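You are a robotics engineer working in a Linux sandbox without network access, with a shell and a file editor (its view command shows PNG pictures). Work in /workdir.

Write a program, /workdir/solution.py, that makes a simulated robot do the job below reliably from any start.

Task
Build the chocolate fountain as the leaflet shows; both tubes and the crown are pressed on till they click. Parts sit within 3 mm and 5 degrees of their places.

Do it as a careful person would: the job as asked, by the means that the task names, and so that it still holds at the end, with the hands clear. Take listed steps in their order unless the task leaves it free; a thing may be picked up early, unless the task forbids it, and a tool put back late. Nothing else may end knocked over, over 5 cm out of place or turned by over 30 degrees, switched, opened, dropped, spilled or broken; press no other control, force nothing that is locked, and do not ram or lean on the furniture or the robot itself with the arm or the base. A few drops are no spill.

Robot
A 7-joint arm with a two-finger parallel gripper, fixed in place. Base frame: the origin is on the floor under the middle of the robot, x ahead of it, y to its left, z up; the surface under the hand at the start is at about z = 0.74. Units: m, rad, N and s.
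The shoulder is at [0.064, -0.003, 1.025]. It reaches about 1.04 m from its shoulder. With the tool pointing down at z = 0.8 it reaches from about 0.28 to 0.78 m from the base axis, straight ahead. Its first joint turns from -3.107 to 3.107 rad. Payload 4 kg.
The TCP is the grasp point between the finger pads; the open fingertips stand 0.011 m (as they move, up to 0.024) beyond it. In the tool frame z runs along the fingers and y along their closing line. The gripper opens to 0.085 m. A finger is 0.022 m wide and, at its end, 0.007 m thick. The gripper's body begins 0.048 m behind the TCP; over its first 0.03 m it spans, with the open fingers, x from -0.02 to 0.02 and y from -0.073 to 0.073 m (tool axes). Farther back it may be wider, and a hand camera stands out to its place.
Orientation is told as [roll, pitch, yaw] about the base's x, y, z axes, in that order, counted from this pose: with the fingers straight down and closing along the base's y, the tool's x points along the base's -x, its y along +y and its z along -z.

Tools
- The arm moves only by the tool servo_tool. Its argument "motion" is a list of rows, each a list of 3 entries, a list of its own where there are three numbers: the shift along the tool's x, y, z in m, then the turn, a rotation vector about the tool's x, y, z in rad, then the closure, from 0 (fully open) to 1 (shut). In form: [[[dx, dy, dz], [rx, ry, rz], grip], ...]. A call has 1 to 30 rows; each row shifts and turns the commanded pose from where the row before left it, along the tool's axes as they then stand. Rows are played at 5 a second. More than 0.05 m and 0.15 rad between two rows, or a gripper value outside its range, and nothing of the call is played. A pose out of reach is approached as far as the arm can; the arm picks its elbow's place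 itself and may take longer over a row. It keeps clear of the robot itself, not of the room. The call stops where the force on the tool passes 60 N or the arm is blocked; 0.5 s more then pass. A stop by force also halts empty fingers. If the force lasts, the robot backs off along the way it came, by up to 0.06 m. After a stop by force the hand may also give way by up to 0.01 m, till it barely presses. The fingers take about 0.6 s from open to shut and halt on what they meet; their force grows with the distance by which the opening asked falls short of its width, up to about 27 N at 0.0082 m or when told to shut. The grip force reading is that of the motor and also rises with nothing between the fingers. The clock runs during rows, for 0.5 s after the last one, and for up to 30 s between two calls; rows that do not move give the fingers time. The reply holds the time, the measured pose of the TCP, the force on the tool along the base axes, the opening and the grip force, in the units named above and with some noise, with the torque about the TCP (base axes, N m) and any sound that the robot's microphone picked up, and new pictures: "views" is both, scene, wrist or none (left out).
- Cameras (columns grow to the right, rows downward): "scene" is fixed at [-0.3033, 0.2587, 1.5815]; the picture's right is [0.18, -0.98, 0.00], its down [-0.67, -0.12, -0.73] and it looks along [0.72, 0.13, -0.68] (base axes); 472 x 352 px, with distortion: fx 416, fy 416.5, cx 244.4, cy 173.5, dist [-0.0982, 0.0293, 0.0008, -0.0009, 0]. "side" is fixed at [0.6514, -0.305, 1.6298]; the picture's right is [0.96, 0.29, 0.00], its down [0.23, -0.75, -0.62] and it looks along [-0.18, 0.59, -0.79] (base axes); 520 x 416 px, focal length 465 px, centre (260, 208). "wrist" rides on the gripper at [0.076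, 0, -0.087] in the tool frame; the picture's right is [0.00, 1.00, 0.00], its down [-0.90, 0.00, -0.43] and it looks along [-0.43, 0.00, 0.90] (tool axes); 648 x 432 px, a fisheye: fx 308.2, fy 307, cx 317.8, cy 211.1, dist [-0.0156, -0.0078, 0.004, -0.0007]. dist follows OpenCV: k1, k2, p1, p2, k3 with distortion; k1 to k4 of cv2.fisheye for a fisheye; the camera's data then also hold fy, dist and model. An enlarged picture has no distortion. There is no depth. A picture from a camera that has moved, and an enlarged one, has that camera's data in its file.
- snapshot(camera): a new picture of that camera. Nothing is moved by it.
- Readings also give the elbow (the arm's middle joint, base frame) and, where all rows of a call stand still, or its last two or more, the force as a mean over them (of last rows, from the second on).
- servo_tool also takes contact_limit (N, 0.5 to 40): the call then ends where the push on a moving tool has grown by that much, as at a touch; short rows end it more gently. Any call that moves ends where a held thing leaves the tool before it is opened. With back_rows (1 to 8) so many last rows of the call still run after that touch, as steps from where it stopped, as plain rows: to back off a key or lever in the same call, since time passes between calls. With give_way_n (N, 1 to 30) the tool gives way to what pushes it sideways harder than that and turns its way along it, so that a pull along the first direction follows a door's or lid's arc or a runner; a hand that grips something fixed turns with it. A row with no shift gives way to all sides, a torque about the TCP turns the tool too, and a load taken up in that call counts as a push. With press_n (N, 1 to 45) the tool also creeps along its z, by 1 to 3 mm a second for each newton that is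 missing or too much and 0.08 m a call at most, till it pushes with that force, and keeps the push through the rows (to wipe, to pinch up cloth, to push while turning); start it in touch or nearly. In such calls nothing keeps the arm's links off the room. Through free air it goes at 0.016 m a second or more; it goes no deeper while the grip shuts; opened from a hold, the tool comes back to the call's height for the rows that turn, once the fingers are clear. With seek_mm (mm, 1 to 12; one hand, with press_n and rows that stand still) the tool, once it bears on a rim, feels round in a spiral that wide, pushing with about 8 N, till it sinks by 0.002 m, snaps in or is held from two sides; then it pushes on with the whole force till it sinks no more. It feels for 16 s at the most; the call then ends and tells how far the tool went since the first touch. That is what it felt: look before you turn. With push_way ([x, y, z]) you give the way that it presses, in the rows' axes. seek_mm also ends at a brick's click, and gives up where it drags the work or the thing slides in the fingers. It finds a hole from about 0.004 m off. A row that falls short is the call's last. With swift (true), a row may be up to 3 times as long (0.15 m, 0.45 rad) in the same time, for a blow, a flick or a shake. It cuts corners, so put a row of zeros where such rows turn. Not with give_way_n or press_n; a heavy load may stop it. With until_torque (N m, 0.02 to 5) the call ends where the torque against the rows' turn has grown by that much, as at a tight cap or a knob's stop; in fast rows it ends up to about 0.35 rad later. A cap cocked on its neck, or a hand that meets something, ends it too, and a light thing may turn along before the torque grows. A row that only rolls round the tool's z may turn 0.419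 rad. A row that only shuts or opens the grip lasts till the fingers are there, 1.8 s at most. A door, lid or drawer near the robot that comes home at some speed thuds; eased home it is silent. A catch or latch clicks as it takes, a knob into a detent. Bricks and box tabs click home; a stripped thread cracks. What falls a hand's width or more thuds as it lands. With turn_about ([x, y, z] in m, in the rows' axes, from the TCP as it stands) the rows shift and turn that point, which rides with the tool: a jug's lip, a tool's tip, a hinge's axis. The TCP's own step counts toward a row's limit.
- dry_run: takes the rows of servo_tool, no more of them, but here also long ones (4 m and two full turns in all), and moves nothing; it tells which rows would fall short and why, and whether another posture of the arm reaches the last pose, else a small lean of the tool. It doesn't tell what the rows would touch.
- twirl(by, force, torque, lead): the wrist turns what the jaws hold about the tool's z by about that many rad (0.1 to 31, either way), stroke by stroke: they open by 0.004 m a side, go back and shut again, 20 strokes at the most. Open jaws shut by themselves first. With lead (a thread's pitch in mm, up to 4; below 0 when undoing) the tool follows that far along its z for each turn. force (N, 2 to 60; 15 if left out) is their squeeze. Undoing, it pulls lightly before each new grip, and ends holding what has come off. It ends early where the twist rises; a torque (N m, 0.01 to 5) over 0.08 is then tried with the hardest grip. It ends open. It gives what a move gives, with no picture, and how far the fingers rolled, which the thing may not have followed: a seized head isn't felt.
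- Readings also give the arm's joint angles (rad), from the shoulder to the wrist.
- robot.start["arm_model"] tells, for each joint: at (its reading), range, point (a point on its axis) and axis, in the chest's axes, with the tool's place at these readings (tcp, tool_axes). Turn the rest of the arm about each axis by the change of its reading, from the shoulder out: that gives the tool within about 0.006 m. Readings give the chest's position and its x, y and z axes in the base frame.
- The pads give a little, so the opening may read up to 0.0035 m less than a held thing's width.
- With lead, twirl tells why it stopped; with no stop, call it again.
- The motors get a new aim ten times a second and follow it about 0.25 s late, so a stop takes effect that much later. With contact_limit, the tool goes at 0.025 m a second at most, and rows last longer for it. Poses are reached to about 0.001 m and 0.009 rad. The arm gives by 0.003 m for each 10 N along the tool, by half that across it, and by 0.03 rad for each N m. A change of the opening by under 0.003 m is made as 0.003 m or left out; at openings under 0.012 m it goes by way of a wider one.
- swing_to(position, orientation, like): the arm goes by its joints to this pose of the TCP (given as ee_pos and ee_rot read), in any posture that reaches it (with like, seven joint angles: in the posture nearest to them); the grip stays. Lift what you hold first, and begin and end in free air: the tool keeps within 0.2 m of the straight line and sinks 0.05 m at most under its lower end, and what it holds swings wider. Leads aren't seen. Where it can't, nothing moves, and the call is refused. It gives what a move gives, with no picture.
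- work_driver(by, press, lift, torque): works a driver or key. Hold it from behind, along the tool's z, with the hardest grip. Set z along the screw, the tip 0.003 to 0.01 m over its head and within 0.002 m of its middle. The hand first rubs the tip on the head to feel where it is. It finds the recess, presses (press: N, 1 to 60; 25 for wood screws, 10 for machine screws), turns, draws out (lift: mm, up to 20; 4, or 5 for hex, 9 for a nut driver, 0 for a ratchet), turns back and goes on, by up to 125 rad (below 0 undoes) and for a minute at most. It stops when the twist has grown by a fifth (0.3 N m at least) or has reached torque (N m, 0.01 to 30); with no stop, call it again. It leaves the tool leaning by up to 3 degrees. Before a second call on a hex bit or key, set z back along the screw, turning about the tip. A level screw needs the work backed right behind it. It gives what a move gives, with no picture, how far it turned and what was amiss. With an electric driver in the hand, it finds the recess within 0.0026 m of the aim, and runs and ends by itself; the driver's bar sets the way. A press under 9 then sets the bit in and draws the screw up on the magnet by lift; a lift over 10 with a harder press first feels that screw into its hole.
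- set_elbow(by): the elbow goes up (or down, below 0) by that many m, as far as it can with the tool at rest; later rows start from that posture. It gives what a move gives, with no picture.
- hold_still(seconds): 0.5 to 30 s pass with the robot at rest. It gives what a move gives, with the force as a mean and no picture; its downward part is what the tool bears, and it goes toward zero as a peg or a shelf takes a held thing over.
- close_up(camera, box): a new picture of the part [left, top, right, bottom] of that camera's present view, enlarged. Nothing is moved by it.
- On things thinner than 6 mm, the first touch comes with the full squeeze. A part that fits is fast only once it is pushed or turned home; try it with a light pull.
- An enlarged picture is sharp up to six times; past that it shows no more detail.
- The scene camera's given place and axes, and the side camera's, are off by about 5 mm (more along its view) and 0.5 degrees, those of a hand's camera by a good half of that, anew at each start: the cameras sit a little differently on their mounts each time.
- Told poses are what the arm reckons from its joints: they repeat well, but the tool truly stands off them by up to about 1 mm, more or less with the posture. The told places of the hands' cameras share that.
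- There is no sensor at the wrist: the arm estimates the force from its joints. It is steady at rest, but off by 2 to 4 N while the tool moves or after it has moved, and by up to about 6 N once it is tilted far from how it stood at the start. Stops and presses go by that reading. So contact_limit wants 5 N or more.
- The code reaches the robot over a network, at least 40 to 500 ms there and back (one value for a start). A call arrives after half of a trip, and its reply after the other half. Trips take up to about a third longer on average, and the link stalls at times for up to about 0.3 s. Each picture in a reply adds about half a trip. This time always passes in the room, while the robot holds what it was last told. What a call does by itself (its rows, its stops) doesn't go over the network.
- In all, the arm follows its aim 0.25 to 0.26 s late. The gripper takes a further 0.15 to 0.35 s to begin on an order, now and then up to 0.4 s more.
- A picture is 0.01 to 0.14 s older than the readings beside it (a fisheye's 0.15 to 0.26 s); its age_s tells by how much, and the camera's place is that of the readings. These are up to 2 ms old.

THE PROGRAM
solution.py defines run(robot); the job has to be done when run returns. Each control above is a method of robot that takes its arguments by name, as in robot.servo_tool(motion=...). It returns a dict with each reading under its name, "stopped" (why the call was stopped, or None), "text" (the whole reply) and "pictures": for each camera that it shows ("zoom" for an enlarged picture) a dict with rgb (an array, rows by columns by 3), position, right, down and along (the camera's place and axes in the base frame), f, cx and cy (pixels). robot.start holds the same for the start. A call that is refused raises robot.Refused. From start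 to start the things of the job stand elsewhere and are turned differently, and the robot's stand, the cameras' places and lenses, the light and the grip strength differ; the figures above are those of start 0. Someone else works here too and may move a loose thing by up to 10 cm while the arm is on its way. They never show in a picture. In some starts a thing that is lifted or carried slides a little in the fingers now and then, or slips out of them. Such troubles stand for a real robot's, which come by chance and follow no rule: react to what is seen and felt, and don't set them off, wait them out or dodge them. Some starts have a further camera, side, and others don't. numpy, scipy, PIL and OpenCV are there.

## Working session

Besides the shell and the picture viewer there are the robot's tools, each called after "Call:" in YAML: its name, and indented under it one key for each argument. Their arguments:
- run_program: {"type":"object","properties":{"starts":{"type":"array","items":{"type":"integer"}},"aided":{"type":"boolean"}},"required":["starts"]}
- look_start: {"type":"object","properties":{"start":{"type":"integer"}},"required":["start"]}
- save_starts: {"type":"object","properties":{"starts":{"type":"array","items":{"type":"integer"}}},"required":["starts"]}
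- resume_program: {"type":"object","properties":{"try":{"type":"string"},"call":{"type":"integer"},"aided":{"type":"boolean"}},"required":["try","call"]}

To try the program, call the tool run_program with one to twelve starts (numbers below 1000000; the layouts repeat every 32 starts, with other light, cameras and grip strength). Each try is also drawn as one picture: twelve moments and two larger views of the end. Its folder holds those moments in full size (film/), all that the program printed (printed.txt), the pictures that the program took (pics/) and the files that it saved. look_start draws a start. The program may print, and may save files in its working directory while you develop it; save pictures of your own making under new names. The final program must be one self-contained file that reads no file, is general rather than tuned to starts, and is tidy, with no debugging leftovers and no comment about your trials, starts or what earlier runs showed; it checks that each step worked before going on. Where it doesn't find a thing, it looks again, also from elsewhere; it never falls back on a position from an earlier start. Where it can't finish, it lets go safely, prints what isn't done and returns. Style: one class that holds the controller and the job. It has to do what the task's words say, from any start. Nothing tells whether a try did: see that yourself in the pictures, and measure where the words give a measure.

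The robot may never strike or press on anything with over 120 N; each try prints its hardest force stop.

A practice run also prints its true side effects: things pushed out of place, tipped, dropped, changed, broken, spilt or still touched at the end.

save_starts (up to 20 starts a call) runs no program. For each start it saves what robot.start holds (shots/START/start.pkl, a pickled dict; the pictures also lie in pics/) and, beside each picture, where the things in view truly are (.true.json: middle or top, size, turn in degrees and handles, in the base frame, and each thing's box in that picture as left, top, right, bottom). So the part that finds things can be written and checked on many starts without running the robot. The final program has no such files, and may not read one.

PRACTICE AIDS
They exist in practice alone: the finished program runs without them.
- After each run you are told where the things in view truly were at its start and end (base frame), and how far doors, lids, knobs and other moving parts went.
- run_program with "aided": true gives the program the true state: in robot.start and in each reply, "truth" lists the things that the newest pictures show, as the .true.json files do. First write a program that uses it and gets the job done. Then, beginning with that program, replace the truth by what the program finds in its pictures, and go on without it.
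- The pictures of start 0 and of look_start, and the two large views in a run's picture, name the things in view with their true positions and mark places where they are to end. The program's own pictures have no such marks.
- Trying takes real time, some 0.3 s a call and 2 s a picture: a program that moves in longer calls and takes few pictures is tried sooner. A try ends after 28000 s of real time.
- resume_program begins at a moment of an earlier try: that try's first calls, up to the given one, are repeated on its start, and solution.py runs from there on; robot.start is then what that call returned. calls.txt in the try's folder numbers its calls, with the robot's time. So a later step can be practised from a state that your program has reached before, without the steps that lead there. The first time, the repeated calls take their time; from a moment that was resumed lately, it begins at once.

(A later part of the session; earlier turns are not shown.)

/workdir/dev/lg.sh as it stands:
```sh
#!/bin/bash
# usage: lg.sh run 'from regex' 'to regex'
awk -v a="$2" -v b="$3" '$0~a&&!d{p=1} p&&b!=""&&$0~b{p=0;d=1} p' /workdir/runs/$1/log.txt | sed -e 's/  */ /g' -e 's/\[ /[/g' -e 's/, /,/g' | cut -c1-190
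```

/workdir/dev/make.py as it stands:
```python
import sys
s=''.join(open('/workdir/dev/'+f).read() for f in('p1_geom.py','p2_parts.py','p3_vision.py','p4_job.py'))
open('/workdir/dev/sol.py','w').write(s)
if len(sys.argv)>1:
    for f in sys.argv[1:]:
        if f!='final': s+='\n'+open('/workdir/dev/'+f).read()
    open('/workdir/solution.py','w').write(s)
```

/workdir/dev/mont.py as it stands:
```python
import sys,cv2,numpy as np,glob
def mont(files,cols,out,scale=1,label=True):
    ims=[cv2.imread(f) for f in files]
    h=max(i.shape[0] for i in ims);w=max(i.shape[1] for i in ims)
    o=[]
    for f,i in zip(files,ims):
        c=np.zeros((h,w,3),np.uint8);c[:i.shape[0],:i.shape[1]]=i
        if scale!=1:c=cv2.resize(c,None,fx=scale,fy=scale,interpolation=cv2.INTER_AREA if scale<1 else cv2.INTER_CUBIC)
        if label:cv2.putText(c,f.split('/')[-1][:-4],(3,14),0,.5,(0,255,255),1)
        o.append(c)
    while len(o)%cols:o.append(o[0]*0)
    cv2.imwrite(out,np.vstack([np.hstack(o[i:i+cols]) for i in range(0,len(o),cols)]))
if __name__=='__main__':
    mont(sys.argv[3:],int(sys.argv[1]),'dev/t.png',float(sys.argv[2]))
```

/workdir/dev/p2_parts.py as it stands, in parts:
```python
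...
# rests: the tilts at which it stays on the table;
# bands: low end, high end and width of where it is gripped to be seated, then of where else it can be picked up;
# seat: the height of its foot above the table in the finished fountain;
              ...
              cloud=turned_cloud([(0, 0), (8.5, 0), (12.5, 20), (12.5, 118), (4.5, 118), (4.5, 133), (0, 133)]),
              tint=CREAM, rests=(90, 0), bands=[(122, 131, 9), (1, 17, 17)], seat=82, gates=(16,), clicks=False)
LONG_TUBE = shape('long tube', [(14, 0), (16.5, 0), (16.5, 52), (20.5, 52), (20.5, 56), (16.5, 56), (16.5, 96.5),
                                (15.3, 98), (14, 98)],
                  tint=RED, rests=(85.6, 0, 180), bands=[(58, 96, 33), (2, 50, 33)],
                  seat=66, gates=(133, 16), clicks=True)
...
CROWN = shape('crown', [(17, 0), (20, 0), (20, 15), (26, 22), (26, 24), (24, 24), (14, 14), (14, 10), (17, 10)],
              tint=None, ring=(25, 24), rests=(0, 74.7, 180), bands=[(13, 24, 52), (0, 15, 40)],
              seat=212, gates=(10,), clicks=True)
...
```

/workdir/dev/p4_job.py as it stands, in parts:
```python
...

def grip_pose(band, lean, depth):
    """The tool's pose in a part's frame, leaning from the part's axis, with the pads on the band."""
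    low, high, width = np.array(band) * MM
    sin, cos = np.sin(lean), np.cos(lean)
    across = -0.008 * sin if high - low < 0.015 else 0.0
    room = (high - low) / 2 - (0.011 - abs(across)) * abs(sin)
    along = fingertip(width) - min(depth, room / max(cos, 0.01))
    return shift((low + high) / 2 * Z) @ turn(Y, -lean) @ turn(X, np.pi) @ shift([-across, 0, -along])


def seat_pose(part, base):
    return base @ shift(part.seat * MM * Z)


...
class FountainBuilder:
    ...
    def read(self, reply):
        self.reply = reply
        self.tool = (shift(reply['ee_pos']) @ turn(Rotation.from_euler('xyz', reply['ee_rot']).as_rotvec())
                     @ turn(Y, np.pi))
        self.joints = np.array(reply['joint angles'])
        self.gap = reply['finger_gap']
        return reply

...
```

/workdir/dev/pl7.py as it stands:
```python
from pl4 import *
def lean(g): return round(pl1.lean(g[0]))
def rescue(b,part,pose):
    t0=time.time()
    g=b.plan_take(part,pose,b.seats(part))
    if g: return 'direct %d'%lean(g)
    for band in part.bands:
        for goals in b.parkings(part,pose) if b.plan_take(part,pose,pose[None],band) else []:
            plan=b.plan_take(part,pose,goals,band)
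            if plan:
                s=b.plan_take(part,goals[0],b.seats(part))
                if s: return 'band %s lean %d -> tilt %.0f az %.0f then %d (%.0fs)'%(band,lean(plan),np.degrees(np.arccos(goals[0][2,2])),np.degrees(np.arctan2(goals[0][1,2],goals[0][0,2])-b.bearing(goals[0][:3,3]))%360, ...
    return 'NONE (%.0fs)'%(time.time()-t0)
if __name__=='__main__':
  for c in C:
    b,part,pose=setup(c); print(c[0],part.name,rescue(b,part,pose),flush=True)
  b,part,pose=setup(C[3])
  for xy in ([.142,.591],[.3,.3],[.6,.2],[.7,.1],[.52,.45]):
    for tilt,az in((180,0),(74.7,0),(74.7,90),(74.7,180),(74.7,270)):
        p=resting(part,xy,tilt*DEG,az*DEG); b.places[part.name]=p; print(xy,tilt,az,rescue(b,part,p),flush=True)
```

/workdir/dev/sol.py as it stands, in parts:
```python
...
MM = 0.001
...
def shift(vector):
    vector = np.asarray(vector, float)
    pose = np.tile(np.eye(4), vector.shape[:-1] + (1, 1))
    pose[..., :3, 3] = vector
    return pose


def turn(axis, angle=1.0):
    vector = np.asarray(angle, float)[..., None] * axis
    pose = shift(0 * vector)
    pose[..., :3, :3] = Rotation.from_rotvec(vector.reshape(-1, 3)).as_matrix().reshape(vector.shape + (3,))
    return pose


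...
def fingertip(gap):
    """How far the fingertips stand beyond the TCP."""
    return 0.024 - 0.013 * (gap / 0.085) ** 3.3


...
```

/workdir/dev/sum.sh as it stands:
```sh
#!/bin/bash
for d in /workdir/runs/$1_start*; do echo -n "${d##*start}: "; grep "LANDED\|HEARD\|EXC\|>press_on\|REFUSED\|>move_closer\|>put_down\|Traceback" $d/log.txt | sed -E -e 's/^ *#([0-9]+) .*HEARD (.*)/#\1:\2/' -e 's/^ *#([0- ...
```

Call:
run_program:
  starts: [263,270,268,266,275,272,259,278,283,284]
  aided: true

```text
start 263: the program ran to its end; ended at 759 s after 457 calls; force stops 0; side effects: none; picture: runs/034_start263/film.png
truly, at the start (base frame, m): fountain base middle [0.311, 0.323, 0.789], turned -43.0 degrees; steel basin middle [0.26, 0.577, 0.754], turned -116.0 degrees; white auger middle [0.06, 0.627, 0.814], turned -70.0 degrees; large tier middle [0.563, 0.306, 0.757], turned 63.0 degrees; medium tier middle [0.688, 0.199, 0.756], turned -36.0 degrees; small tier middle [0.356, 0.165, 0.754], turned 110.0 degrees; long tube middle [0.437, 0.078, 0.76], turned -9.0 degrees; stepped tube middle [0.54, 0.038, 0.76], turned 61.0 degrees; steel crown middle [0.456, 0.388, 0.752], turned 32.0 degrees
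truly, at the end (base frame, m): fountain base middle [0.311, 0.323, 0.789], turned -43.0 degrees; steel basin middle [0.311, 0.324, 0.816], turned -136.0 degrees; white auger middle [0.311, 0.323, 0.888], turned -134.0 degrees; large tier middle [0.311, 0.324, 0.859], turned 81.0 degrees; medium tier middle [0.311, 0.324, 0.895], turned 172.0 degrees; small tier middle [0.311, 0.324, 0.928], turned -12.0 degrees; long tube middle [0.311, 0.324, 0.855], turned -73.0 degrees; stepped tube middle [0.311, 0.324, 0.927], turned 6.0 degrees; steel crown middle [0.311, 0.324, 0.964], turned 32.0 degrees
Mishap: the stepped tube slipped out of the fingers.
Mishap: the crown slipped out of the fingers.
The fountain is built.

start 270: the program ran to its end; ended at 2046 s after 1169 calls; force stops 0; side effects: fountain crown on the floor; picture: runs/034_start270/film.png
truly, at the start (base frame, m): fountain base middle [0.4, 0.316, 0.789], turned -34.0 degrees; steel basin middle [0.255, 0.453, 0.754], turned -47.0 degrees; white auger middle [0.095, 0.537, 0.814], turned -71.0 degrees; large tier middle [0.575, 0.235, 0.757], turned -120.0 degrees; medium tier middle [0.791, 0.141, 0.756], turned 75.0 degrees; small tier middle [0.471, 0.061, 0.754], turned -40.0 degrees; long tube middle [0.715, -0.018, 0.76], turned 28.0 degrees; stepped tube middle [0.629, 0.06, 0.76], turned 165.0 degrees; steel crown middle [0.279, 0.223, 0.752], turned 127.0 degrees
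truly, at the end (base frame, m): fountain base middle [0.4, 0.316, 0.789], turned -34.0 degrees; steel basin middle [0.4, 0.316, 0.816], turned -76.0 degrees; white auger middle [0.399, 0.316, 0.888], turned -125.0 degrees; large tier middle [0.4, 0.316, 0.859], turned 77.0 degrees; medium tier middle [0.4, 0.316, 0.895], turned 83.0 degrees; small tier middle [0.4, 0.317, 0.928], turned -17.0 degrees; long tube middle [0.4, 0.316, 0.855], turned 145.0 degrees; stepped tube middle [0.4, 0.316, 0.927], turned -59.0 degrees; steel crown middle [0.25, 0.29, 0.022], turned 0.0 degrees
Mishap: the stepped tube slipped out of the fingers.
Mishap: the small tier is no longer where it was.
Mishap: the crown slipped out of the fingers.
Mishap: the crown is nowhere to be seen.
Mishap: the crown is nowhere to be seen.
Mishap: the crown is nowhere to be seen.
Mishap: the crown is nowhere to be seen.
Mishap: the crown is nowhere to be seen.
Mishap: the crown is nowhere to be seen.
Mishap: the crown is nowhere to be seen.
Mishap: the crown is nowhere to be seen.
Mishap: the crown is nowhere to be seen.
Mishap: the crown is nowhere to be seen.
Mishap: the crown is nowhere to be seen.
Not done: the crown is not in place.

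start 268: the program ran to its end; ended at 738 s after 491 calls; force stops 0; side effects: none; picture: runs/034_start268/film.png
truly, at the start (base frame, m): fountain base middle [0.433, 0.398, 0.789], turned -48.0 degrees; steel basin middle [0.275, 0.523, 0.754], turned 29.0 degrees; white auger middle [0.196, 0.698, 0.814], turned -27.0 degrees; large tier middle [0.569, 0.295, 0.757], turned -52.0 degrees; medium tier middle [0.762, 0.269, 0.756], turned 43.0 degrees; small tier middle [0.524, 0.106, 0.754], turned 44.0 degrees; long tube middle [0.741, 0.059, 0.76], turned -64.0 degrees; stepped tube middle [0.621, 0.165, 0.76], turned -7.0 degrees; steel crown middle [0.458, 0.219, 0.752], turned -42.0 degrees
truly, at the end (base frame, m): fountain base middle [0.433, 0.398, 0.789], turned -48.0 degrees; steel basin middle [0.434, 0.399, 0.816], turned 6.0 degrees; white auger middle [0.433, 0.399, 0.888], turned -47.0 degrees; large tier middle [0.434, 0.399, 0.859], turned -41.0 degrees; medium tier middle [0.434, 0.398, 0.895], turned 41.0 degrees; small tier middle [0.434, 0.399, 0.928], turned 85.0 degrees; long tube middle [0.434, 0.399, 0.855], turned -59.0 degrees; stepped tube middle [0.434, 0.399, 0.927], turned 174.0 degrees; steel crown middle [0.434, 0.399, 0.964], turned -6.0 degrees
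Mishap: the stepped tube slipped out of the fingers.
Mishap: the crown slipped out of the fingers.
The fountain is built.

start 266: the program ran to its end; ended at 725 s after 507 calls; force stops 0; side effects: none; picture: runs/034_start266/film.png
truly, at the start (base frame, m): fountain base middle [0.383, 0.504, 0.789], turned -44.0 degrees; steel basin middle [0.22, 0.598, 0.754], turned -43.0 degrees; white auger middle [0.159, 0.764, 0.814], turned -40.0 degrees; large tier middle [0.558, 0.393, 0.757], turned -139.0 degrees; medium tier middle [0.459, 0.24, 0.756], turned -53.0 degrees; small tier middle [0.258, 0.392, 0.754], turned -34.0 degrees; long tube middle [0.318, 0.292, 0.76], turned 31.0 degrees; stepped tube middle [0.592, 0.146, 0.76], turned -173.0 degrees; steel crown middle [0.049, 0.688, 0.752], turned 124.0 degrees
truly, at the end (base frame, m): fountain base middle [0.383, 0.504, 0.789], turned -44.0 degrees; steel basin middle [0.384, 0.504, 0.816], turned -63.0 degrees; white auger middle [0.383, 0.504, 0.888], turned -45.0 degrees; large tier middle [0.384, 0.504, 0.859], turned -121.0 degrees; medium tier middle [0.384, 0.503, 0.895], turned 164.0 degrees; small tier middle [0.384, 0.504, 0.928], turned -38.0 degrees; long tube middle [0.384, 0.504, 0.855], turned 177.0 degrees; stepped tube middle [0.384, 0.504, 0.927], turned 78.0 degrees; steel crown middle [0.384, 0.504, 0.964], turned 74.0 degrees
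Mishap: the stepped tube slipped out of the fingers.
Mishap: the crown slipped out of the fingers.
The fountain is built.

start 275: the program ran to its end; ended at 1149 s after 667 calls; force stops 0; side effects: none; picture: runs/034_start275/film.png
truly, at the start (base frame, m): fountain base middle [0.557, 0.452, 0.789], turned 29.0 degrees; steel basin middle [0.383, 0.567, 0.754], turned -53.0 degrees; white auger middle [0.229, 0.641, 0.814], turned -51.0 degrees; large tier middle [0.748, 0.37, 0.757], turned -38.0 degrees; medium tier middle [0.887, 0.269, 0.756], turned 100.0 degrees; small tier middle [0.528, 0.228, 0.754], turned 136.0 degrees; long tube middle [0.665, 0.248, 0.76], turned 13.0 degrees; stepped tube middle [0.747, 0.142, 0.76], turned 9.0 degrees; steel crown middle [0.463, 0.305, 0.752], turned 135.0 degrees; auger stand middle [0.229, 0.641, 0.752], turned -51.0 degrees
truly, at the end (base frame, m): fountain base middle [0.617, 0.46, 0.789], turned 29.0 degrees; steel basin middle [0.617, 0.46, 0.816], turned -73.0 degrees; white auger middle [0.617, 0.46, 0.888], turned -63.0 degrees; large tier middle [0.617, 0.46, 0.859], turned -129.0 degrees; medium tier middle [0.617, 0.461, 0.895], turned 139.0 degrees; small tier middle [0.617, 0.461, 0.928], turned 91.0 degrees; long tube middle [0.617, 0.46, 0.855], turned -70.0 degrees; stepped tube middle [0.617, 0.46, 0.927], turned -106.0 degrees; steel crown middle [0.524, 0.273, 0.752], turned -23.0 degrees
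Mishap: the base is no longer where it was.
Mishap: the stepped tube slipped out of the fingers.
Mishap: the crown slipped out of the fingers.
Mishap: the fingers did not close on the crown.
Mishap: the fingers did not close on the crown.
Mishap: the fingers did not close on the crown.
Mishap: the fingers did not close on the crown.
Mishap: the fingers did not close on the crown.
Mishap: the fingers did not close on the crown.
Mishap: the fingers did not close on the crown.
Mishap: the fingers did not close on the crown.
Mishap: the fingers did not close on the crown.
Mishap: the fingers did not close on the crown.
Mishap: the fingers did not close on the crown.
Not done: the crown is not in place.

start 272: the program ran to its end; ended at 907 s after 484 calls; force stops 0; side effects: none; picture: runs/034_start272/film.png
truly, at the start (base frame, m): fountain base middle [0.355, 0.583, 0.789], turned 133.0 degrees; steel basin middle [0.161, 0.467, 0.754], turned 44.0 degrees; white auger middle [0.106, 0.612, 0.814], turned -48.0 degrees; large tier middle [0.414, 0.376, 0.757], turned -120.0 degrees; medium tier middle [0.584, 0.233, 0.756], turned -48.0 degrees; small tier middle [0.424, 0.164, 0.754], turned 49.0 degrees; long tube middle [0.712, 0.073, 0.76], turned 83.0 degrees; stepped tube middle [0.668, 0.305, 0.76], turned -124.0 degrees; steel crown middle [0.3, 0.302, 0.752], turned 130.0 degrees; auger stand middle [0.106, 0.612, 0.752], turned -48.0 degrees
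truly, at the end (base frame, m): fountain base middle [0.355, 0.584, 0.789], turned 133.0 degrees; steel basin middle [0.355, 0.584, 0.816], turned 24.0 degrees; white auger middle [0.355, 0.584, 0.888], turned -49.0 degrees; large tier middle [0.355, 0.584, 0.859], turned -125.0 degrees; medium tier middle [0.355, 0.584, 0.895], turned 3.0 degrees; small tier middle [0.355, 0.583, 0.928], turned 165.0 degrees; long tube middle [0.355, 0.584, 0.855], turned 163.0 degrees; stepped tube middle [0.355, 0.584, 0.927], turned 115.0 degrees; steel crown middle [0.355, 0.584, 0.964], turned 47.0 degrees; fountain leaflet middle [0.466, 0.838, 0.873], turned -40.0 degrees; auger stand middle [0.106, 0.612, 0.752], turned -48.0 degrees
Mishap: the stepped tube slipped out of the fingers.
Mishap: the stepped tube slipped out of the fingers.
Mishap: the crown slipped out of the fingers.
The fountain is built.

start 259: the program ran to its end; ended at 715 s after 500 calls; force stops 0; side effects: none; picture: runs/034_start259/film.png
truly, at the start (base frame, m): fountain base middle [0.551, 0.435, 0.789], turned 44.0 degrees; steel basin middle [0.354, 0.537, 0.754], turned -57.0 degrees; white auger middle [0.113, 0.559, 0.814], turned -7.0 degrees; large tier middle [0.66, 0.306, 0.757], turned -32.0 degrees; medium tier middle [0.744, 0.163, 0.756], turned -4.0 degrees; small tier middle [0.433, 0.314, 0.754], turned -144.0 degrees; long tube middle [0.567, 0.156, 0.76], turned 154.0 degrees; stepped tube middle [0.679, 0.032, 0.76], turned 83.0 degrees; steel crown middle [0.303, 0.297, 0.752], turned 10.0 degrees; auger stand middle [0.113, 0.559, 0.752], turned -7.0 degrees
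truly, at the end (base frame, m): fountain base middle [0.551, 0.436, 0.789], turned 44.0 degrees; steel basin middle [0.55, 0.435, 0.816], turned -78.0 degrees; white auger middle [0.551, 0.436, 0.888], turned -49.0 degrees; large tier middle [0.551, 0.435, 0.859], turned -165.0 degrees; medium tier middle [0.551, 0.435, 0.895], turned 169.0 degrees; small tier middle [0.55, 0.435, 0.928], turned -146.0 degrees; long tube middle [0.55, 0.435, 0.855], turned -69.0 degrees; stepped tube middle [0.55, 0.435, 0.927], turned -81.0 degrees; steel crown middle [0.55, 0.435, 0.964], turned -91.0 degrees
Mishap: the stepped tube slipped out of the fingers.
Mishap: the small tier slipped out of the fingers.
Mishap: the crown slipped out of the fingers.
The fountain is built.

start 278: the program ran to its end; ended at 1614 s after 987 calls; force stops 0; side effects: fountain neck on the floor; picture: runs/034_start278/film.png
truly, at the start (base frame, m): fountain base middle [0.444, 0.345, 0.789], turned 50.0 degrees; steel basin middle [0.394, 0.589, 0.754], turned -37.0 degrees; white auger middle [0.169, 0.611, 0.814], turned -56.0 degrees; large tier middle [0.586, 0.486, 0.757], turned -65.0 degrees; medium tier middle [0.719, 0.157, 0.756], turned 86.0 degrees; small tier middle [0.577, 0.24, 0.754], turned 138.0 degrees; long tube middle [0.693, 0.335, 0.76], turned 146.0 degrees; stepped tube middle [0.512, 0.13, 0.76], turned -116.0 degrees; steel crown middle [0.3, 0.442, 0.752], turned -57.0 degrees; auger stand middle [0.169, 0.611, 0.752], turned -56.0 degrees
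truly, at the end (base frame, m): fountain base middle [0.444, 0.345, 0.789], turned 50.0 degrees; steel basin middle [0.445, 0.345, 0.816], turned -58.0 degrees; white auger middle [0.444, 0.346, 0.888], turned -130.0 degrees; large tier middle [0.445, 0.345, 0.859], turned 155.0 degrees; medium tier middle [0.719, 0.157, 0.756], turned 86.0 degrees; small tier middle [0.577, 0.242, 0.754], turned 137.0 degrees; long tube middle [0.445, 0.345, 0.855], turned 149.0 degrees; stepped tube middle [0.581, 0.027, 0.02], turned -14.0 degrees; steel crown middle [0.3, 0.442, 0.752], turned -57.0 degrees
Mishap: the stepped tube slipped out of the fingers.
Mishap: the stepped tube is nowhere to be seen.
Mishap: the stepped tube is nowhere to be seen.
Mishap: the stepped tube is nowhere to be seen.
Mishap: the stepped tube is nowhere to be seen.
Mishap: the stepped tube is no longer where it was.
Mishap: the stepped tube is no longer where it was.
Mishap: the stepped tube is nowhere to be seen.
Mishap: the stepped tube is nowhere to be seen.
Mishap: the stepped tube is nowhere to be seen.
Mishap: the stepped tube is nowhere to be seen.
Mishap: the stepped tube is no longer where it was.
Not done: the stepped tube is not in place, the medium tier is not in place, the small tier is not in place, the crown is not in place.

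start 283: the program ran to its end; ended at 622 s after 448 calls; force stops 0; side effects: none; picture: runs/034_start283/film.png
truly, at the start (base frame, m): fountain base middle [0.401, 0.317, 0.789], turned -52.0 degrees; steel basin middle [0.255, 0.451, 0.754], turned -42.0 degrees; white auger middle [0.16, 0.563, 0.814], turned -37.0 degrees; large tier middle [0.574, 0.202, 0.757], turned -104.0 degrees; medium tier middle [0.621, -0.109, 0.756], turned -88.0 degrees; small tier middle [0.218, 0.253, 0.754], turned 76.0 degrees; long tube middle [0.407, 0.119, 0.76], turned -165.0 degrees; stepped tube middle [0.494, 0.061, 0.76], turned 176.0 degrees; steel crown middle [0.067, 0.487, 0.752], turned -81.0 degrees
truly, at the end (base frame, m): fountain base middle [0.401, 0.317, 0.789], turned -52.0 degrees; steel basin middle [0.401, 0.317, 0.816], turned -66.0 degrees; white auger middle [0.401, 0.317, 0.888], turned -52.0 degrees; large tier middle [0.401, 0.318, 0.859], turned 103.0 degrees; medium tier middle [0.401, 0.317, 0.895], turned -31.0 degrees; small tier middle [0.401, 0.317, 0.928], turned 63.0 degrees; long tube middle [0.401, 0.317, 0.855], turned 146.0 degrees; stepped tube middle [0.401, 0.317, 0.927], turned -48.0 degrees; steel crown middle [0.401, 0.317, 0.964], turned -114.0 degrees
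Mishap: the stepped tube slipped out of the fingers.
Mishap: the stepped tube slipped out of the fingers.
Mishap: the crown slipped out of the fingers.
The fountain is built.

start 284: the program ran to its end; ended at 852 s after 494 calls; force stops 0; side effects: none; picture: runs/034_start284/film.png
truly, at the start (base frame, m): fountain base middle [0.319, 0.385, 0.789], turned -42.0 degrees; steel basin middle [0.174, 0.508, 0.754], turned -49.0 degrees; white auger middle [0.025, 0.616, 0.814], turned -50.0 degrees; large tier middle [0.504, 0.321, 0.757], turned 134.0 degrees; medium tier middle [0.658, 0.193, 0.756], turned -159.0 degrees; small tier middle [0.307, 0.151, 0.754], turned 162.0 degrees; long tube middle [0.406, 0.23, 0.76], turned -33.0 degrees; stepped tube middle [0.522, 0.151, 0.76], turned 70.0 degrees; steel crown middle [0.13, 0.34, 0.752], turned -101.0 degrees; auger stand middle [0.025, 0.616, 0.752], turned -50.0 degrees
truly, at the end (base frame, m): fountain base middle [0.319, 0.385, 0.789], turned -42.0 degrees; steel basin middle [0.32, 0.385, 0.816], turned -68.0 degrees; white auger middle [0.319, 0.385, 0.888], turned -40.0 degrees; large tier middle [0.32, 0.385, 0.859], turned 153.0 degrees; medium tier middle [0.32, 0.386, 0.895], turned -120.0 degrees; small tier middle [0.32, 0.386, 0.928], turned 131.0 degrees; long tube middle [0.32, 0.385, 0.855], turned -61.0 degrees; stepped tube middle [0.32, 0.385, 0.927], turned 80.0 degrees; steel crown middle [0.32, 0.385, 0.964], turned 178.0 degrees; fountain leaflet middle [0.348, 0.704, 0.873], turned -40.0 degrees
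Mishap: the arm was stopped on its way.
Mishap: the arm was stopped on its way.
Mishap: the stepped tube slipped out of the fingers.
Mishap: the crown is no longer where it was.
Mishap: the crown slipped out of the fingers.
The fountain is built.
```

```bash
cd /workdir && grep -H "FORCED\|LANDED" runs/034_*/log.txt | sed -e 's/runs\/034_start//' -e 's/\/log.txt://' -e 's/  */ /g' | cut -c1-150; dev/sum.sh 034 | cut -c1-330; grep -B12 -A3 "FORCED DROP crown" runs/034_start270/log.txt | sed -e 's/  */ /g' | cut -c1-160;  grep -B8 -A3 "FORCED DROP stepped" runs/034_start278/log.txt | sed -e 's/  */ /g' | cut -c1-160
```

```text
259 FORCED DROP stepped tube [680. 31. 820.] tilt 97.0 az 83 yaw -97.5 [0. 0. 0.]
259 LANDED ('stepped tube', [0.672, 0.008, 0.76], 97, 0)
259 FORCED DROP crown [314. 304. 839.] tilt 3.7 az -146 yaw -0.1 [ 7. 6. 23.]
259 LANDED ('steel crown', [0.323, 0.318, 0.752], 0, 0)
263 FORCED DROP stepped tube [531. 109. 837.] tilt 97.1 az 44 yaw -72.0 [ 1. 10. 3.]
263 LANDED ('stepped tube', [0.508, 0.121, 0.76], 97, 0)
263 FORCED DROP crown [463. 390. 825.] tilt 1.3 az -130 yaw 0.1 [ 3. 3. 14.]
263 LANDED ('steel crown', [0.47, 0.389, 0.752], 0, 0)
266 FORCED DROP stepped tube [548. 208. 873.] tilt 98.6 az -164 yaw 17.8 [-8. 10. 8.]
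266 LANDED ('stepped tube', [0.547, 0.177, 0.76], 97, 0)
266 FORCED DROP crown [ 47. 687. 812.] tilt 0.3 az 44 yaw -0.0 [0. 0. 0.]
266 LANDED ('steel crown', [0.027, 0.692, 0.762], 75, 0)
268 FORCED DROP stepped tube [623. 166. 821.] tilt 96.6 az -7 yaw 172.2 [0. 0. 0.]
268 LANDED ('stepped tube', [0.61, 0.164, 0.76], 97, 0)
268 FORCED DROP crown [473. 224. 846.] tilt 3.6 az -152 yaw -0.2 [ 4. 2. 14.]
268 LANDED ('steel crown', [0.617, 0.349, 0.763], 75, 0)
270 FORCED DROP stepped tube [592. 116. 873.] tilt 96.5 az 174 yaw -6.0 [-13. 15. 14.]
270 LANDED ('stepped tube', [0.619, 0.15, 0.76], 97, 0)
270 FORCED DROP crown [287. 229. 905.] tilt 3.8 az -134 yaw -0.0 [1. 1. 5.]
270 LANDED ('steel crown', [0.333, 0.408, 0.023], 75, 0)
272 FORCED DROP stepped tube [622. 322. 818.] tilt 91.7 az -138 yaw 124.8 [-15. 7. 2.]
272 LANDED ('stepped tube', [0.502, 0.372, 0.76], 97, 0)
272 FORCED DROP crown [310. 309. 833.] tilt 3.3 az -134 yaw -0.1 [ 7. 6. 23.]
272 LANDED ('steel crown', [0.319, 0.332, 0.752], 0, 0)
275 FORCED DROP stepped tube [747. 140. 821.] tilt 96.9 az 9 yaw -172.2 [0. 0. 0.]
275 LANDED ('stepped tube', [0.747, 0.142, 0.76], 97, 0)
275 FORCED DROP crown [463. 304. 812.] tilt 0.6 az 4 yaw -0.0 [0. 0. 0.]
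275 LANDED ('steel crown', [0.524, 0.273, 0.752], 180, 0)
278 FORCED DROP stepped tube [519. 136. 825.] tilt 98.1 az -112 yaw 53.8 [15. 13. 12.]
278 LANDED ('stepped tube', [0.581, 0.027, 0.02], 97, 0)
283 FORCED DROP stepped tube [492. 64. 825.] tilt 96.4 az 176 yaw -3.8 [-3. 9. 9.]
283 LANDED ('stepped tube', [0.481, 0.096, 0.76], 97, 0)
283 FORCED DROP crown [ 72. 486. 816.] tilt 0.2 az -18 yaw -1.0 [10. -0. 6.]
283 LANDED ('steel crown', [0.098, 0.479, 0.752], 0, 0)
284 FORCED DROP stepped tube [523. 150. 823.] tilt 96.5 az 69 yaw -110.2 [ 5. 3. 16.]
284 LANDED ('stepped tube', [0.504, 0.135, 0.76], 97, 0)
284 FORCED DROP crown [188. 325. 907.] tilt 3.7 az -120 yaw -0.1 [ 1. 3. 12.]
284 LANDED ('steel crown', [0.225, 0.265, 0.752], 0, 0)
259: #170:snap     LANDED ('stepped tube', [0.672, 0.008, 0.76], 97, 0) [add: the stepped tube slipped out of the fingers] #295:snap [take: the small tier slipped out of the fingers] #415:thud     LANDED ('steel crown', [0.323, 0.318, 0.752], 0, 0) [look_past_load: the crown slipped out of the fingers] #469:snap, pop press_on sm
263: #156:snap     LANDED ('stepped tube', [0.508, 0.121, 0.76], 97, 0) [look_past_load: the stepped tube slipped out of the fingers] #263:REF #268:REF #301:snap #402:thud     LANDED ('steel crown', [0.47, 0.389, 0.752], 0, 0) [look_past_load: the crown slipped out of the fingers] #452:snap 
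266: #160:snap #233:thud     LANDED ('stepped tube', [0.547, 0.177, 0.76], 97, 0) [look_past_load: the stepped tube slipped out of the fingers] #287:snap     LANDED ('steel crown', [0.027, 0.692, 0.762], 75, 0) [add: the crown slipped out of the fingers] #407:REF #421:REF #433:REF #454:REF #502:snap 
268: #156:snap     LANDED ('stepped tube', [0.61, 0.164, 0.76], 97, 0) [add: the stepped tube slipped out of the fingers] #278:snap #374:thud     LANDED ('steel crown', [0.617, 0.349, 0.763], 75, 0) [look_past_load: the crown slipped out of the fingers] #486:snap 
270: #166:snap #232:thud     LANDED ('stepped tube', [0.619, 0.15, 0.76], 97, 0) [look_past_load: the stepped tube slipped out of the fingers] #278:snap [measure: the small tier is no longer where it was] #390:thud #391:thud     LANDED ('steel crown', [0.333, 0.408, 0.023], 75, 0) [look_past_load: the crown slipped out of the fi
272: #17:REF #179:snap     LANDED ('stepped tube', [0.502, 0.372, 0.76], 97, 0) [look_past_load: the stepped tube slipped out of the fingers] [take: the stepped tube slipped out of the fingers] #316:snap #405:thud     LANDED ('steel crown', [0.319, 0.332, 0.752], 0, 0) [look_past_load: the crown slipped out of the fingers] #453:
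275: [calibrate: the base is no longer where it was] #182:snap     LANDED ('stepped tube', [0.747, 0.142, 0.76], 97, 0) [add: the stepped tube slipped out of the fingers] #283:REF #308:snap     LANDED ('steel crown', [0.524, 0.273, 0.752], 180, 0) [add: the crown slipped out of the fingers] move_closer crown [take: the fingers d
278: #154:snap #222:thud #223:thud, thud     LANDED ('stepped tube', [0.581, 0.027, 0.02], 97, 0) [look_past_load: the stepped tube slipped out of the fingers] #261:REF [find: the stepped tube is nowhere to be seen] [find: the stepped tube is nowhere to be seen] #388:REF [find: the stepped tube is nowhere to be seen] #453:REF [f
283: #160:snap     LANDED ('stepped tube', [0.481, 0.096, 0.76], 97, 0) [look_past_load: the stepped tube slipped out of the fingers] [take: the stepped tube slipped out of the fingers] #303:snap     LANDED ('steel crown', [0.098, 0.479, 0.752], 0, 0) [look_past_load: the crown slipped out of the fingers] #443:snap 
284: [survey: the arm was stopped on its way] #5:REF [survey: the arm was stopped on its way] #186:snap     LANDED ('stepped tube', [0.504, 0.135, 0.76], 97, 0) [look_past_load: the stepped tube slipped out of the fingers] #292:REF #297:REF #322:snap [measure: the crown is no longer where it was] #438:thud     LANDED ('steel cro
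>>>measure crown
 fit[measure] zoom crown score 0.68 n 191 at [279.8 223.6 752.2] moved [ 0.2 -0.2 0.2] tilt 0.0 az 0 yaw 0.0 ERR [0.8 0.6 0.2] tilt 0 yaw 127.0 (#384)
 #385 651.2 servo 4x d[0. 0. 0.] r0.0 -> p[280.1, 223.6, 775.6] f[0.7, -0.5, -0.1] gap 51.7 gf 32 
 #386 653.4 servo 7x d[ 5.2 0. -59.8] r0.0 -> p[279.8, 223.7, 835.1] f[0.2, 1.6, -0.1] gap 51.7 gf 32 
>>>check_grip 
 grip change [ 0.2 1. -0.1] [-0.2 0.2 -0. ]
 fit[check_grip] zoom crown score 0.59 n 185 at [279.1 224.6 811.9] moved [0.6 1.1 0.1] tilt 0.4 az -44 yaw -0.1 ERR [ 1.1 0.6 -0.1] tilt 0 yaw 127.0 (#387)
>>seat crown
>>>find base
>>>look_past_load 
 #388 656.2 servo 5x d[ 6.1 0. -69.7] r0.0 -> p[280.0, 223.5, 904.8] f[-0.3, 3.0, -1.3] gap 51.7 gf 33 
 #389 657.6 swing [ 0.68 0.19 -0.08 2.07 -0.03 0.88 2.58] dq0.01 -> p[286.5, 227.5, 928.0] f[1.2, 4.4, 0.2] gap 51.7 gf 33 
 FORCED DROP crown [287. 229. 905.] tilt 3.8 az -134 yaw -0.0 [1. 1. 5.]
 #390 659.8 servo 7x d[ -4.9 3.7 -20.9] r0.0 -> p[292.0, 231.7, 947.7] f[0.9, 1.9, -0.4] gap 63.5 gf 0 HEARD thud
 TEXT mean force: [0.87, 1.89, -0.37] | moment: [-0.16, 0.13, 0.16] | heard: thud
 #391 662.2 servo 4x d[0. 0. 0.] r0.0 -> p[291.9, 231.6, 948.2] f[0.2, 1.5, 0.1] gap 0.0 gf 27 HEARD thud
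 #219 336.4 servo 7x d[-35.8 0. -48.2] r0.0 -> p[514.0, 135.4, 833.0] f[-0.6, -0.2, -1.4] gap 40.1 gf 31 
>>>check_grip 
 grip change [-0.5 0.7 -0.4] [-0.1 -0.6 -0.2]
 fit[check_grip] zoom stepped tube score 0.64 n 261 at [511. 130.5 820.7] moved [-0.5 0.4 0.3] tilt 97.2 az -115 yaw 63.9 ERR [-0. 0.5 -0.3] tilt 97 yaw -106.0 
>>seat stepped tube
>>>find base
>>>look_past_load 
 #221 338.8 swing [-0.12 0.63 -0.05 2.07 -1.3 0.61 -0.69] dq0.01 -> p[521.2, 140.8, 837.0] f[-0.5, -0.9, -1.2] gap 40.1 gf 31 
 FORCED DROP stepped tube [519. 136. 825.] tilt 98.1 az -112 yaw 53.8 [15. 13. 12.]
 #222 340.9 servo 7x d[-86.5 -38.8 7.2] r0.0 -> p[582.5, 194.0, 885.9] f[-0.9, -0.4, -0.8] gap 52.1 gf 0 HEARD thud
 TEXT mean force: [-0.67, -0.68, -0.98] | moment: [0.0, -0.25, 0.15] | heard: thud
 #223 342.9 servo 4x d[0. 0. 0.] r0.0 -> p[582.4, 194.0, 886.0] f[-0.9, -0.3, -0.9] gap 0.0 gf 25 HEARD thud, thud
```

```bash
cd /workdir && dev/lg.sh 034_start275 'FORCED DROP crown' 'zzz' | grep -v "swing\|servo" | head -48
```

```text
 FORCED DROP crown [463. 304. 812.] tilt 0.6 az 4 yaw -0.0 [0. 0. 0.]
 LANDED ('steel crown',[0.524,0.273,0.752],180,0)
 EXC in add RuntimeError('the crown slipped out of the fingers')
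>draw_back 
>add crown
>>locate crown
>>>find base crown
>>>>survey 
>>>>>search 
 fit[search] wide crown score 0.67 n 260 at [524.6 272.7 751.9] moved [4.3 -1. -0.1] tilt 180.0 az 0 yaw 180.0 ERR [0.6 -0.3 -0.1] tilt 180 yaw -23.0 (#422)
 fit[search] zoom crown score 0.75 n 261 at [524.1 271.2 752. ] moved [3.8 -2.5 -0. ] tilt 180.0 az 0 yaw 180.0 ERR [0.1 -1.8 -0. ] tilt 180 yaw -23.0 (#422)
>>>search 
 fit[search] wide leaflet score 0.36 n 48 at [604.6 677.6 873. ] moved [12.9 22.5 0.5] tilt 0.0 az 0 yaw 39.8 ERR [135.6 -158.4 -0. ] tilt 0 yaw -51.0 (#390)
>>>find base crown
 fit[locate] wide auger stand score 0.87 n 64 at [229.4 640.3 752.2] moved [-0.7 1.8 0.2] tilt 0.0 az 0 yaw 39.1 ERR [0.4 -0.7 0.2] tilt 0 yaw -51.0 (#418)
 fit[locate] wide crown score 0.62 n 265 at [524.5 272.3 752. ] moved [0.4 1.1 -0. ] tilt 180.0 az 0 yaw 180.0 ERR [0.5 -0.7 -0. ] tilt 180 yaw -23.0 (#425)
>>plan_take crown
>>move_closer crown
>>>plan_take crown
>>>plan_take crown
 plan lean 115 gap 56 cpu 0.0
>>>plan_take crown
>>>plan_take crown
>>>plan_take crown
>>>plan_take crown
 plan lean 115 gap 56 cpu 0.4
>>>plan_take crown
 plan lean 35 gap 68 cpu 0.1
>>>take crown
>>>>measure crown
 fit[measure] zoom crown score 0.61 n 172 at [525.3 270.5 753.7] moved [0.8 -1.7 1.7] tilt 180.0 az 0 yaw 180.0 ERR [1.3 -2.5 1.7] tilt 180 yaw -23.0 (#430)
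>>>>measure crown
 fit[measure] zoom crown score 0.59 n 172 at [525.4 270.8 753.6] moved [0.1 0.3 1.6] tilt 180.0 az 0 yaw 180.0 ERR [1.4 -2.2 1.6] tilt 180 yaw -23.0 (#432)
>>>>measure crown
 fit[measure] zoom crown score 0.60 n 171 at [525.1 271. 753.7] moved [-0.2 0.2 1.7] tilt 180.0 az 0 yaw 180.0 ERR [1.1 -2. 1.7] tilt 180 yaw -23.0 (#439)
 EXC in take RuntimeError('the fingers did not close on the crown')
>draw_back 
>add crown
>>locate crown
>>>find base crown
>>>>survey 
>>>>>search 
 fit[search] wide crown score 0.59 n 267 at [524.9 272.4 752.1] moved [2.6 0.9 0.1] tilt 180.0 az 0 yaw 180.0 ERR [0.9 -0.6 0.1] tilt 180 yaw -23.0 (#448)
 fit[search] zoom crown score 0.77 n 267 at [524.3 271.1 752.3] moved [2. -0.4 0.3] tilt 180.0 az 0 yaw 180.0 ERR [0.3 -1.9 0.3] tilt 180 yaw -23.0 (#448)
>>>search 
 fit[search] wide leaflet score 0.33 n 49 at [618.5 657. 872.7] moved [25.4 3.2 0.2] tilt 0.0 az 0 yaw 38.6 ERR [149.5 -179. -0.3] tilt 0 yaw -51.0 (#390)
>>>find base crown
 fit[locate] wide auger stand score 0.86 n 64 at [229.6 640.2 752.2] moved [-0.5 1.6 0.2] tilt 0.0 az 0 yaw 39.2 ERR [0.6 -0.8 0.2] tilt 0 yaw -51.0 (#444)
```

```bash
cd /workdir && awk '/>>>take crown/{c++} c==1' runs/034_start275/log.txt | head -26 | sed -e 's/  */ /g' | cut -c1-170; ls runs/034_start275/ov_4[2-4]*; python dev/mont.py 4 0.45 runs/034_start275/ov_43*.jpg runs/034_start275/ov_46[0-9]*.jpg
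```

```text
>>>take crown
 #426 690.2 swing [1.16 0.48 0.01 1.75 0.44 1.17 0.25] dq0.05 -> p[324.0, 300.6, 927.0] f[0.8, -1.8, 1.4] gap 0.0 gf 24 
 #427 692.7 swing [1.79 0.85 0. 1.7 0.88 1.49 0.49] dq0.03 -> p[217.5, 384.4, 908.2] f[-0.4, -0.9, -0.2] gap 0.0 gf 24 
 #429 695.9 servo 4x d[0. 0. 0.] r0.0 -> p[217.7, 383.7, 908.4] f[-0.6, -0.1, -0.8] gap 56.3 gf 0 
>>>>measure crown
 fit[measure] zoom crown score 0.61 n 172 at [525.3 270.5 753.7] moved [ 0.8 -1.7 1.7] tilt 180.0 az 0 yaw 180.0 ERR [ 1.3 -2.5 1.7] tilt 180 yaw -23.0 (#430)
 #431 699.3 servo cont=8 11x d[-2.2 -1.4 50.5] r0.0 -> p[261.4, 367.0, 889.4] f[-1.5, -1.6, 0.2] gap 56.3 gf 0 
>>>>measure crown
 fit[measure] zoom crown score 0.59 n 172 at [525.4 270.8 753.6] moved [0.1 0.3 1.6] tilt 180.0 az 0 yaw 180.0 ERR [ 1.4 -2.2 1.6] tilt 180 yaw -23.0 (#432)
 #433 702.3 servo cont=8 9x d[ 0.1 0.3 40.1] r0.0 -> p[295.9, 354.1, 871.3] f[-1.1, -1.0, -0.1] gap 56.3 gf 0 
 #434 703.2 servo 1x d[-0.4 0.1 -0.5] r0.0 -> p[296.0, 354.0, 872.3] f[-1.0, -1.0, -0.2] gap 56.3 gf 0 
 #435 704.1 servo 1x d[ 0.3 0.2 -0.3] r0.0 -> p[294.8, 354.6, 872.5] f[-0.5, -1.3, -0.1] gap 56.3 gf 0 
 #436 705.1 servo 1x d[0. 0.1 0.6] r0.0 -> p[295.9, 353.9, 872.4] f[-0.2, -1.2, -0.3] gap 56.3 gf 0 
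 #437 706.0 servo 1x d[ 0.3 0.3 -0.2] r0.0 -> p[296.0, 355.1, 872.2] f[-0.3, -1.1, 0.2] gap 56.3 gf 0 
 #438 707.1 servo 1x d[ 0.1 -0.5 -0.1] r0.0 -> p[295.8, 354.5, 871.7] f[-0.1, -1.1, 0.2] gap 56.3 gf 0 
>>>>measure crown
 fit[measure] zoom crown score 0.60 n 171 at [525.1 271. 753.7] moved [-0.2 0.2 1.7] tilt 180.0 az 0 yaw 180.0 ERR [ 1.1 -2. 1.7] tilt 180 yaw -23.0 (#439)
 #440 709.8 servo 4x d[0. 0. 0.] r0.0 -> p[295.7, 354.5, 871.7] f[-0.1, -1.1, 0.2] gap 0.0 gf 25 
 EXC in take RuntimeError('the fingers did not close on the crown')
>draw_back 
 #441 711.9 servo 4x d[0. 0. 0.] r0.0 -> p[295.8, 354.5, 871.7] f[-0.1, -1.1, 0.1] gap 56.0 gf 0 
 #442 714.7 servo 10x d[ -0. 0. -90.] r0.0 -> p[218.3, 382.3, 910.1] f[0.0, 0.1, -0.3] gap 56.0 gf 0 
>add crown
>>locate crown
>>>find base crown
>>>>survey 
runs/034_start275/ov_430_crown.jpg
runs/034_start275/ov_432_crown.jpg
runs/034_start275/ov_439_crown.jpg
```

View /workdir/dev/t.png

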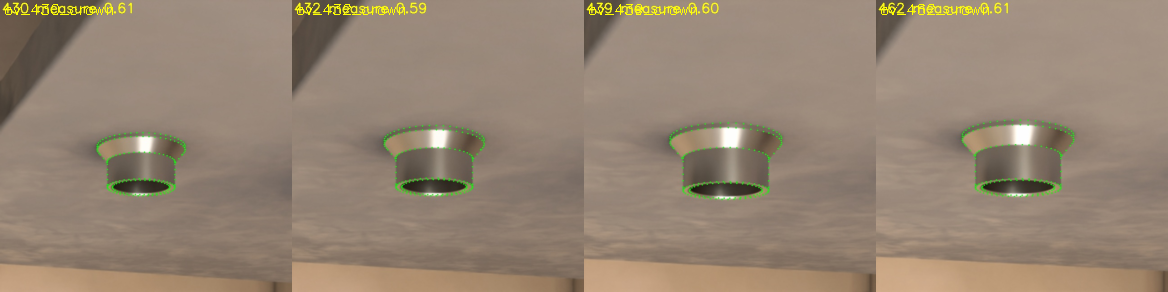

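```bash
cd /workdir/dev && python - <<'EOF'
def sub(f,a,b,n=1):
    s=open(f).read(); assert s.count(a)==n,(f,a,s.count(a))
    open(f,'w').write(s.replace(a,b))
J='p4_job.py'; P='p2_parts.py'
s=open(J).read(); a=s.index("def grip_pose"); z=s.index("def seat_pose")
open(J,'w').write(s[:a]+'''def grip_pose(band, lean, depth):
    """The tool's pose in a part's frame, leaning from the way that the band is open to, with the pads on the band."""
    inner, outer, width = np.array(band) * MM
    sin, cos, length = np.sin(lean), np.cos(lean), abs(outer - inner)
    across = 0.008 * sin if length < 0.022 else 0.0
    room = length / 2 - (0.011 - abs(across)) * abs(sin)
    along = fingertip(width) - min(depth, room / max(cos, 0.01))
    return (shift((inner + outer) / 2 * Z) @ turn(Y, np.pi * (outer < inner) - lean) @ turn(X, np.pi)
            @ shift([across, 0, -along]))


'''+s[z:])
sub(P,"(1, 17, 17)","(17, 1, 17)"); sub(P,"(2, 50, 33)","(50, 2, 33)"); sub(P,"(0, 15, 40)","(15, 0, 40)")
sub(P,"# bands: low end, high end and width of where it is gripped to be seated, then of where else it can be picked up;","# bands: inner end, open end and width of where it is gripped to be seated, then of where else it can be picked up;")
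EOF
python make.py; timeout 500 python pl7.py 2>&1 | grep -v direct; head -24 ../runs/034_start284/log.txt | sed -e 's/  */ /g' | cut -c1-260; grep -l "STOP .*\|was stopped" ../runs/034*/log.txt; grep -h "TEXT.*stopped" ../runs/034*/log.txt | sed -e 's/.*stopped/stopped/' | cut -c1-100 | sed -E 's/[0-9]+/N/g' | sort | uniq -c
```

```text
027_start6 crown band (13, 24, 52) lean 140 -> tilt 75 az 269 then -60 (5s)
[0.142, 0.591] 180 0 band (15, 0, 40) lean 135 -> tilt 75 az 269 then -60 (11s)
[0.3, 0.3] 180 0 band (15, 0, 40) lean 135 -> tilt 75 az 269 then -60 (18s)
[0.6, 0.2] 180 0 band (15, 0, 40) lean -120 -> tilt 75 az 269 then -60 (9s)
[0.7, 0.1] 180 0 band (15, 0, 40) lean -120 -> tilt 75 az 269 then -60 (5s)
[0.52, 0.45] 180 0 NONE (105s)
[0.52, 0.45] 74.7 90 NONE (3s)
[0.52, 0.45] 74.7 180 band (15, 0, 40) lean -80 -> tilt 75 az 180 then -65 (2s)
[0.52, 0.45] 74.7 270 NONE (3s)
>withdraw 
 #1 1.6 servo 4x d[ -0. 0.1 -60.8] r0.0 -> p[-3.9, 459.7, 1100.0] f[-0.6, -0.8, 0.6] gap 85.2 gf 0 
>calibrate 
>>find base
>>>survey 
 #2 4.1 servo 4x d[0. 0. 0.] r0.0 -> p[-3.8, 460.0, 1100.0] f[-0.6, -0.3, 0.5] gap 0.0 gf 24 
 #3 6.4 swing [ 1.71 0.62 0. 0.86 -0. 1.49 0. ] dq1.16 -> p[-7.8, 487.8, 1099.5] f[-0.5, 0.7, 2.0] gap 0.0 gf 23 STOP block 
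 TEXT moment: [-0.22, -0.04, 0.04] | stops so far: 1 | stopped: the arm was blocked (arm near the robot's body); the commanded pose is now the measured one
 EXC in survey RuntimeError('the arm was stopped on its way')
>draw_back 
>calibrate 
>>find base
>>>survey 
 #4 8.1 servo 4x d[0. 0. 0.] r0.0 -> p[-7.8, 487.7, 1099.5] f[-0.4, 1.0, 2.1] gap 0.0 gf 23 
 #5 swing_to REFUSED it found no way there; nothing moved {'position': [-0.094, 0.591, 1.091], 'orientation': [0.0, 0.175, -1.315], 'like': [1.826, 0.619, 0.0, 0.86, -0.0, 1.488, 0.001]} [1.677, 0.415, -0.042, 1.161, 0.012, 1.538, 1.164]
 #6 10.2 servo 4x d[26.6 20.3 3. ] r15.4 -> p[-26.0, 516.1, 1098.0] f[0.2, -0.3, 1.5] gap 0.0 gf 23 
 #7 11.3 servo 4x d[32.6 9. 4.1] r15.2 -> p[-25.6, 516.0, 1098.1] f[-0.7, 0.2, 1.7] gap 0.0 gf 23 STOP row 1: 
 TEXT moment: [-0.09, -0.09, 0.07] | stops so far: 2 | stopped in row 1: the arm was blocked (arm near the robot's body); the commanded pose is now the measured one
 EXC in survey RuntimeError('the arm was stopped on its way')
>draw_back 
>calibrate 
>>find base
>>>survey 
 #8 13.0 servo 4x d[0. 0. 0.] r0.0 -> p[-25.6, 516.0, 1098.0] f[-0.5, 0.3, 1.6] gap 0.0 gf 24 
../runs/034_start259/log.txt
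../runs/034_start263/log.txt
../runs/034_start266/log.txt
../runs/034_start268/log.txt
../runs/034_start270/log.txt
../runs/034_start272/log.txt
../runs/034_start275/log.txt
../runs/034_start278/log.txt
../runs/034_start283/log.txt
../runs/034_start284/log.txt
      1 stopped in row N: the arm was blocked (arm near the robot's body); the commanded pose is now the mea
      6 stopped in row N: the held thing left the tool; the commanded pose is now the measured one
      1 stopped: the arm was blocked (arm near the robot's body); the commanded pose is now the measured one
```

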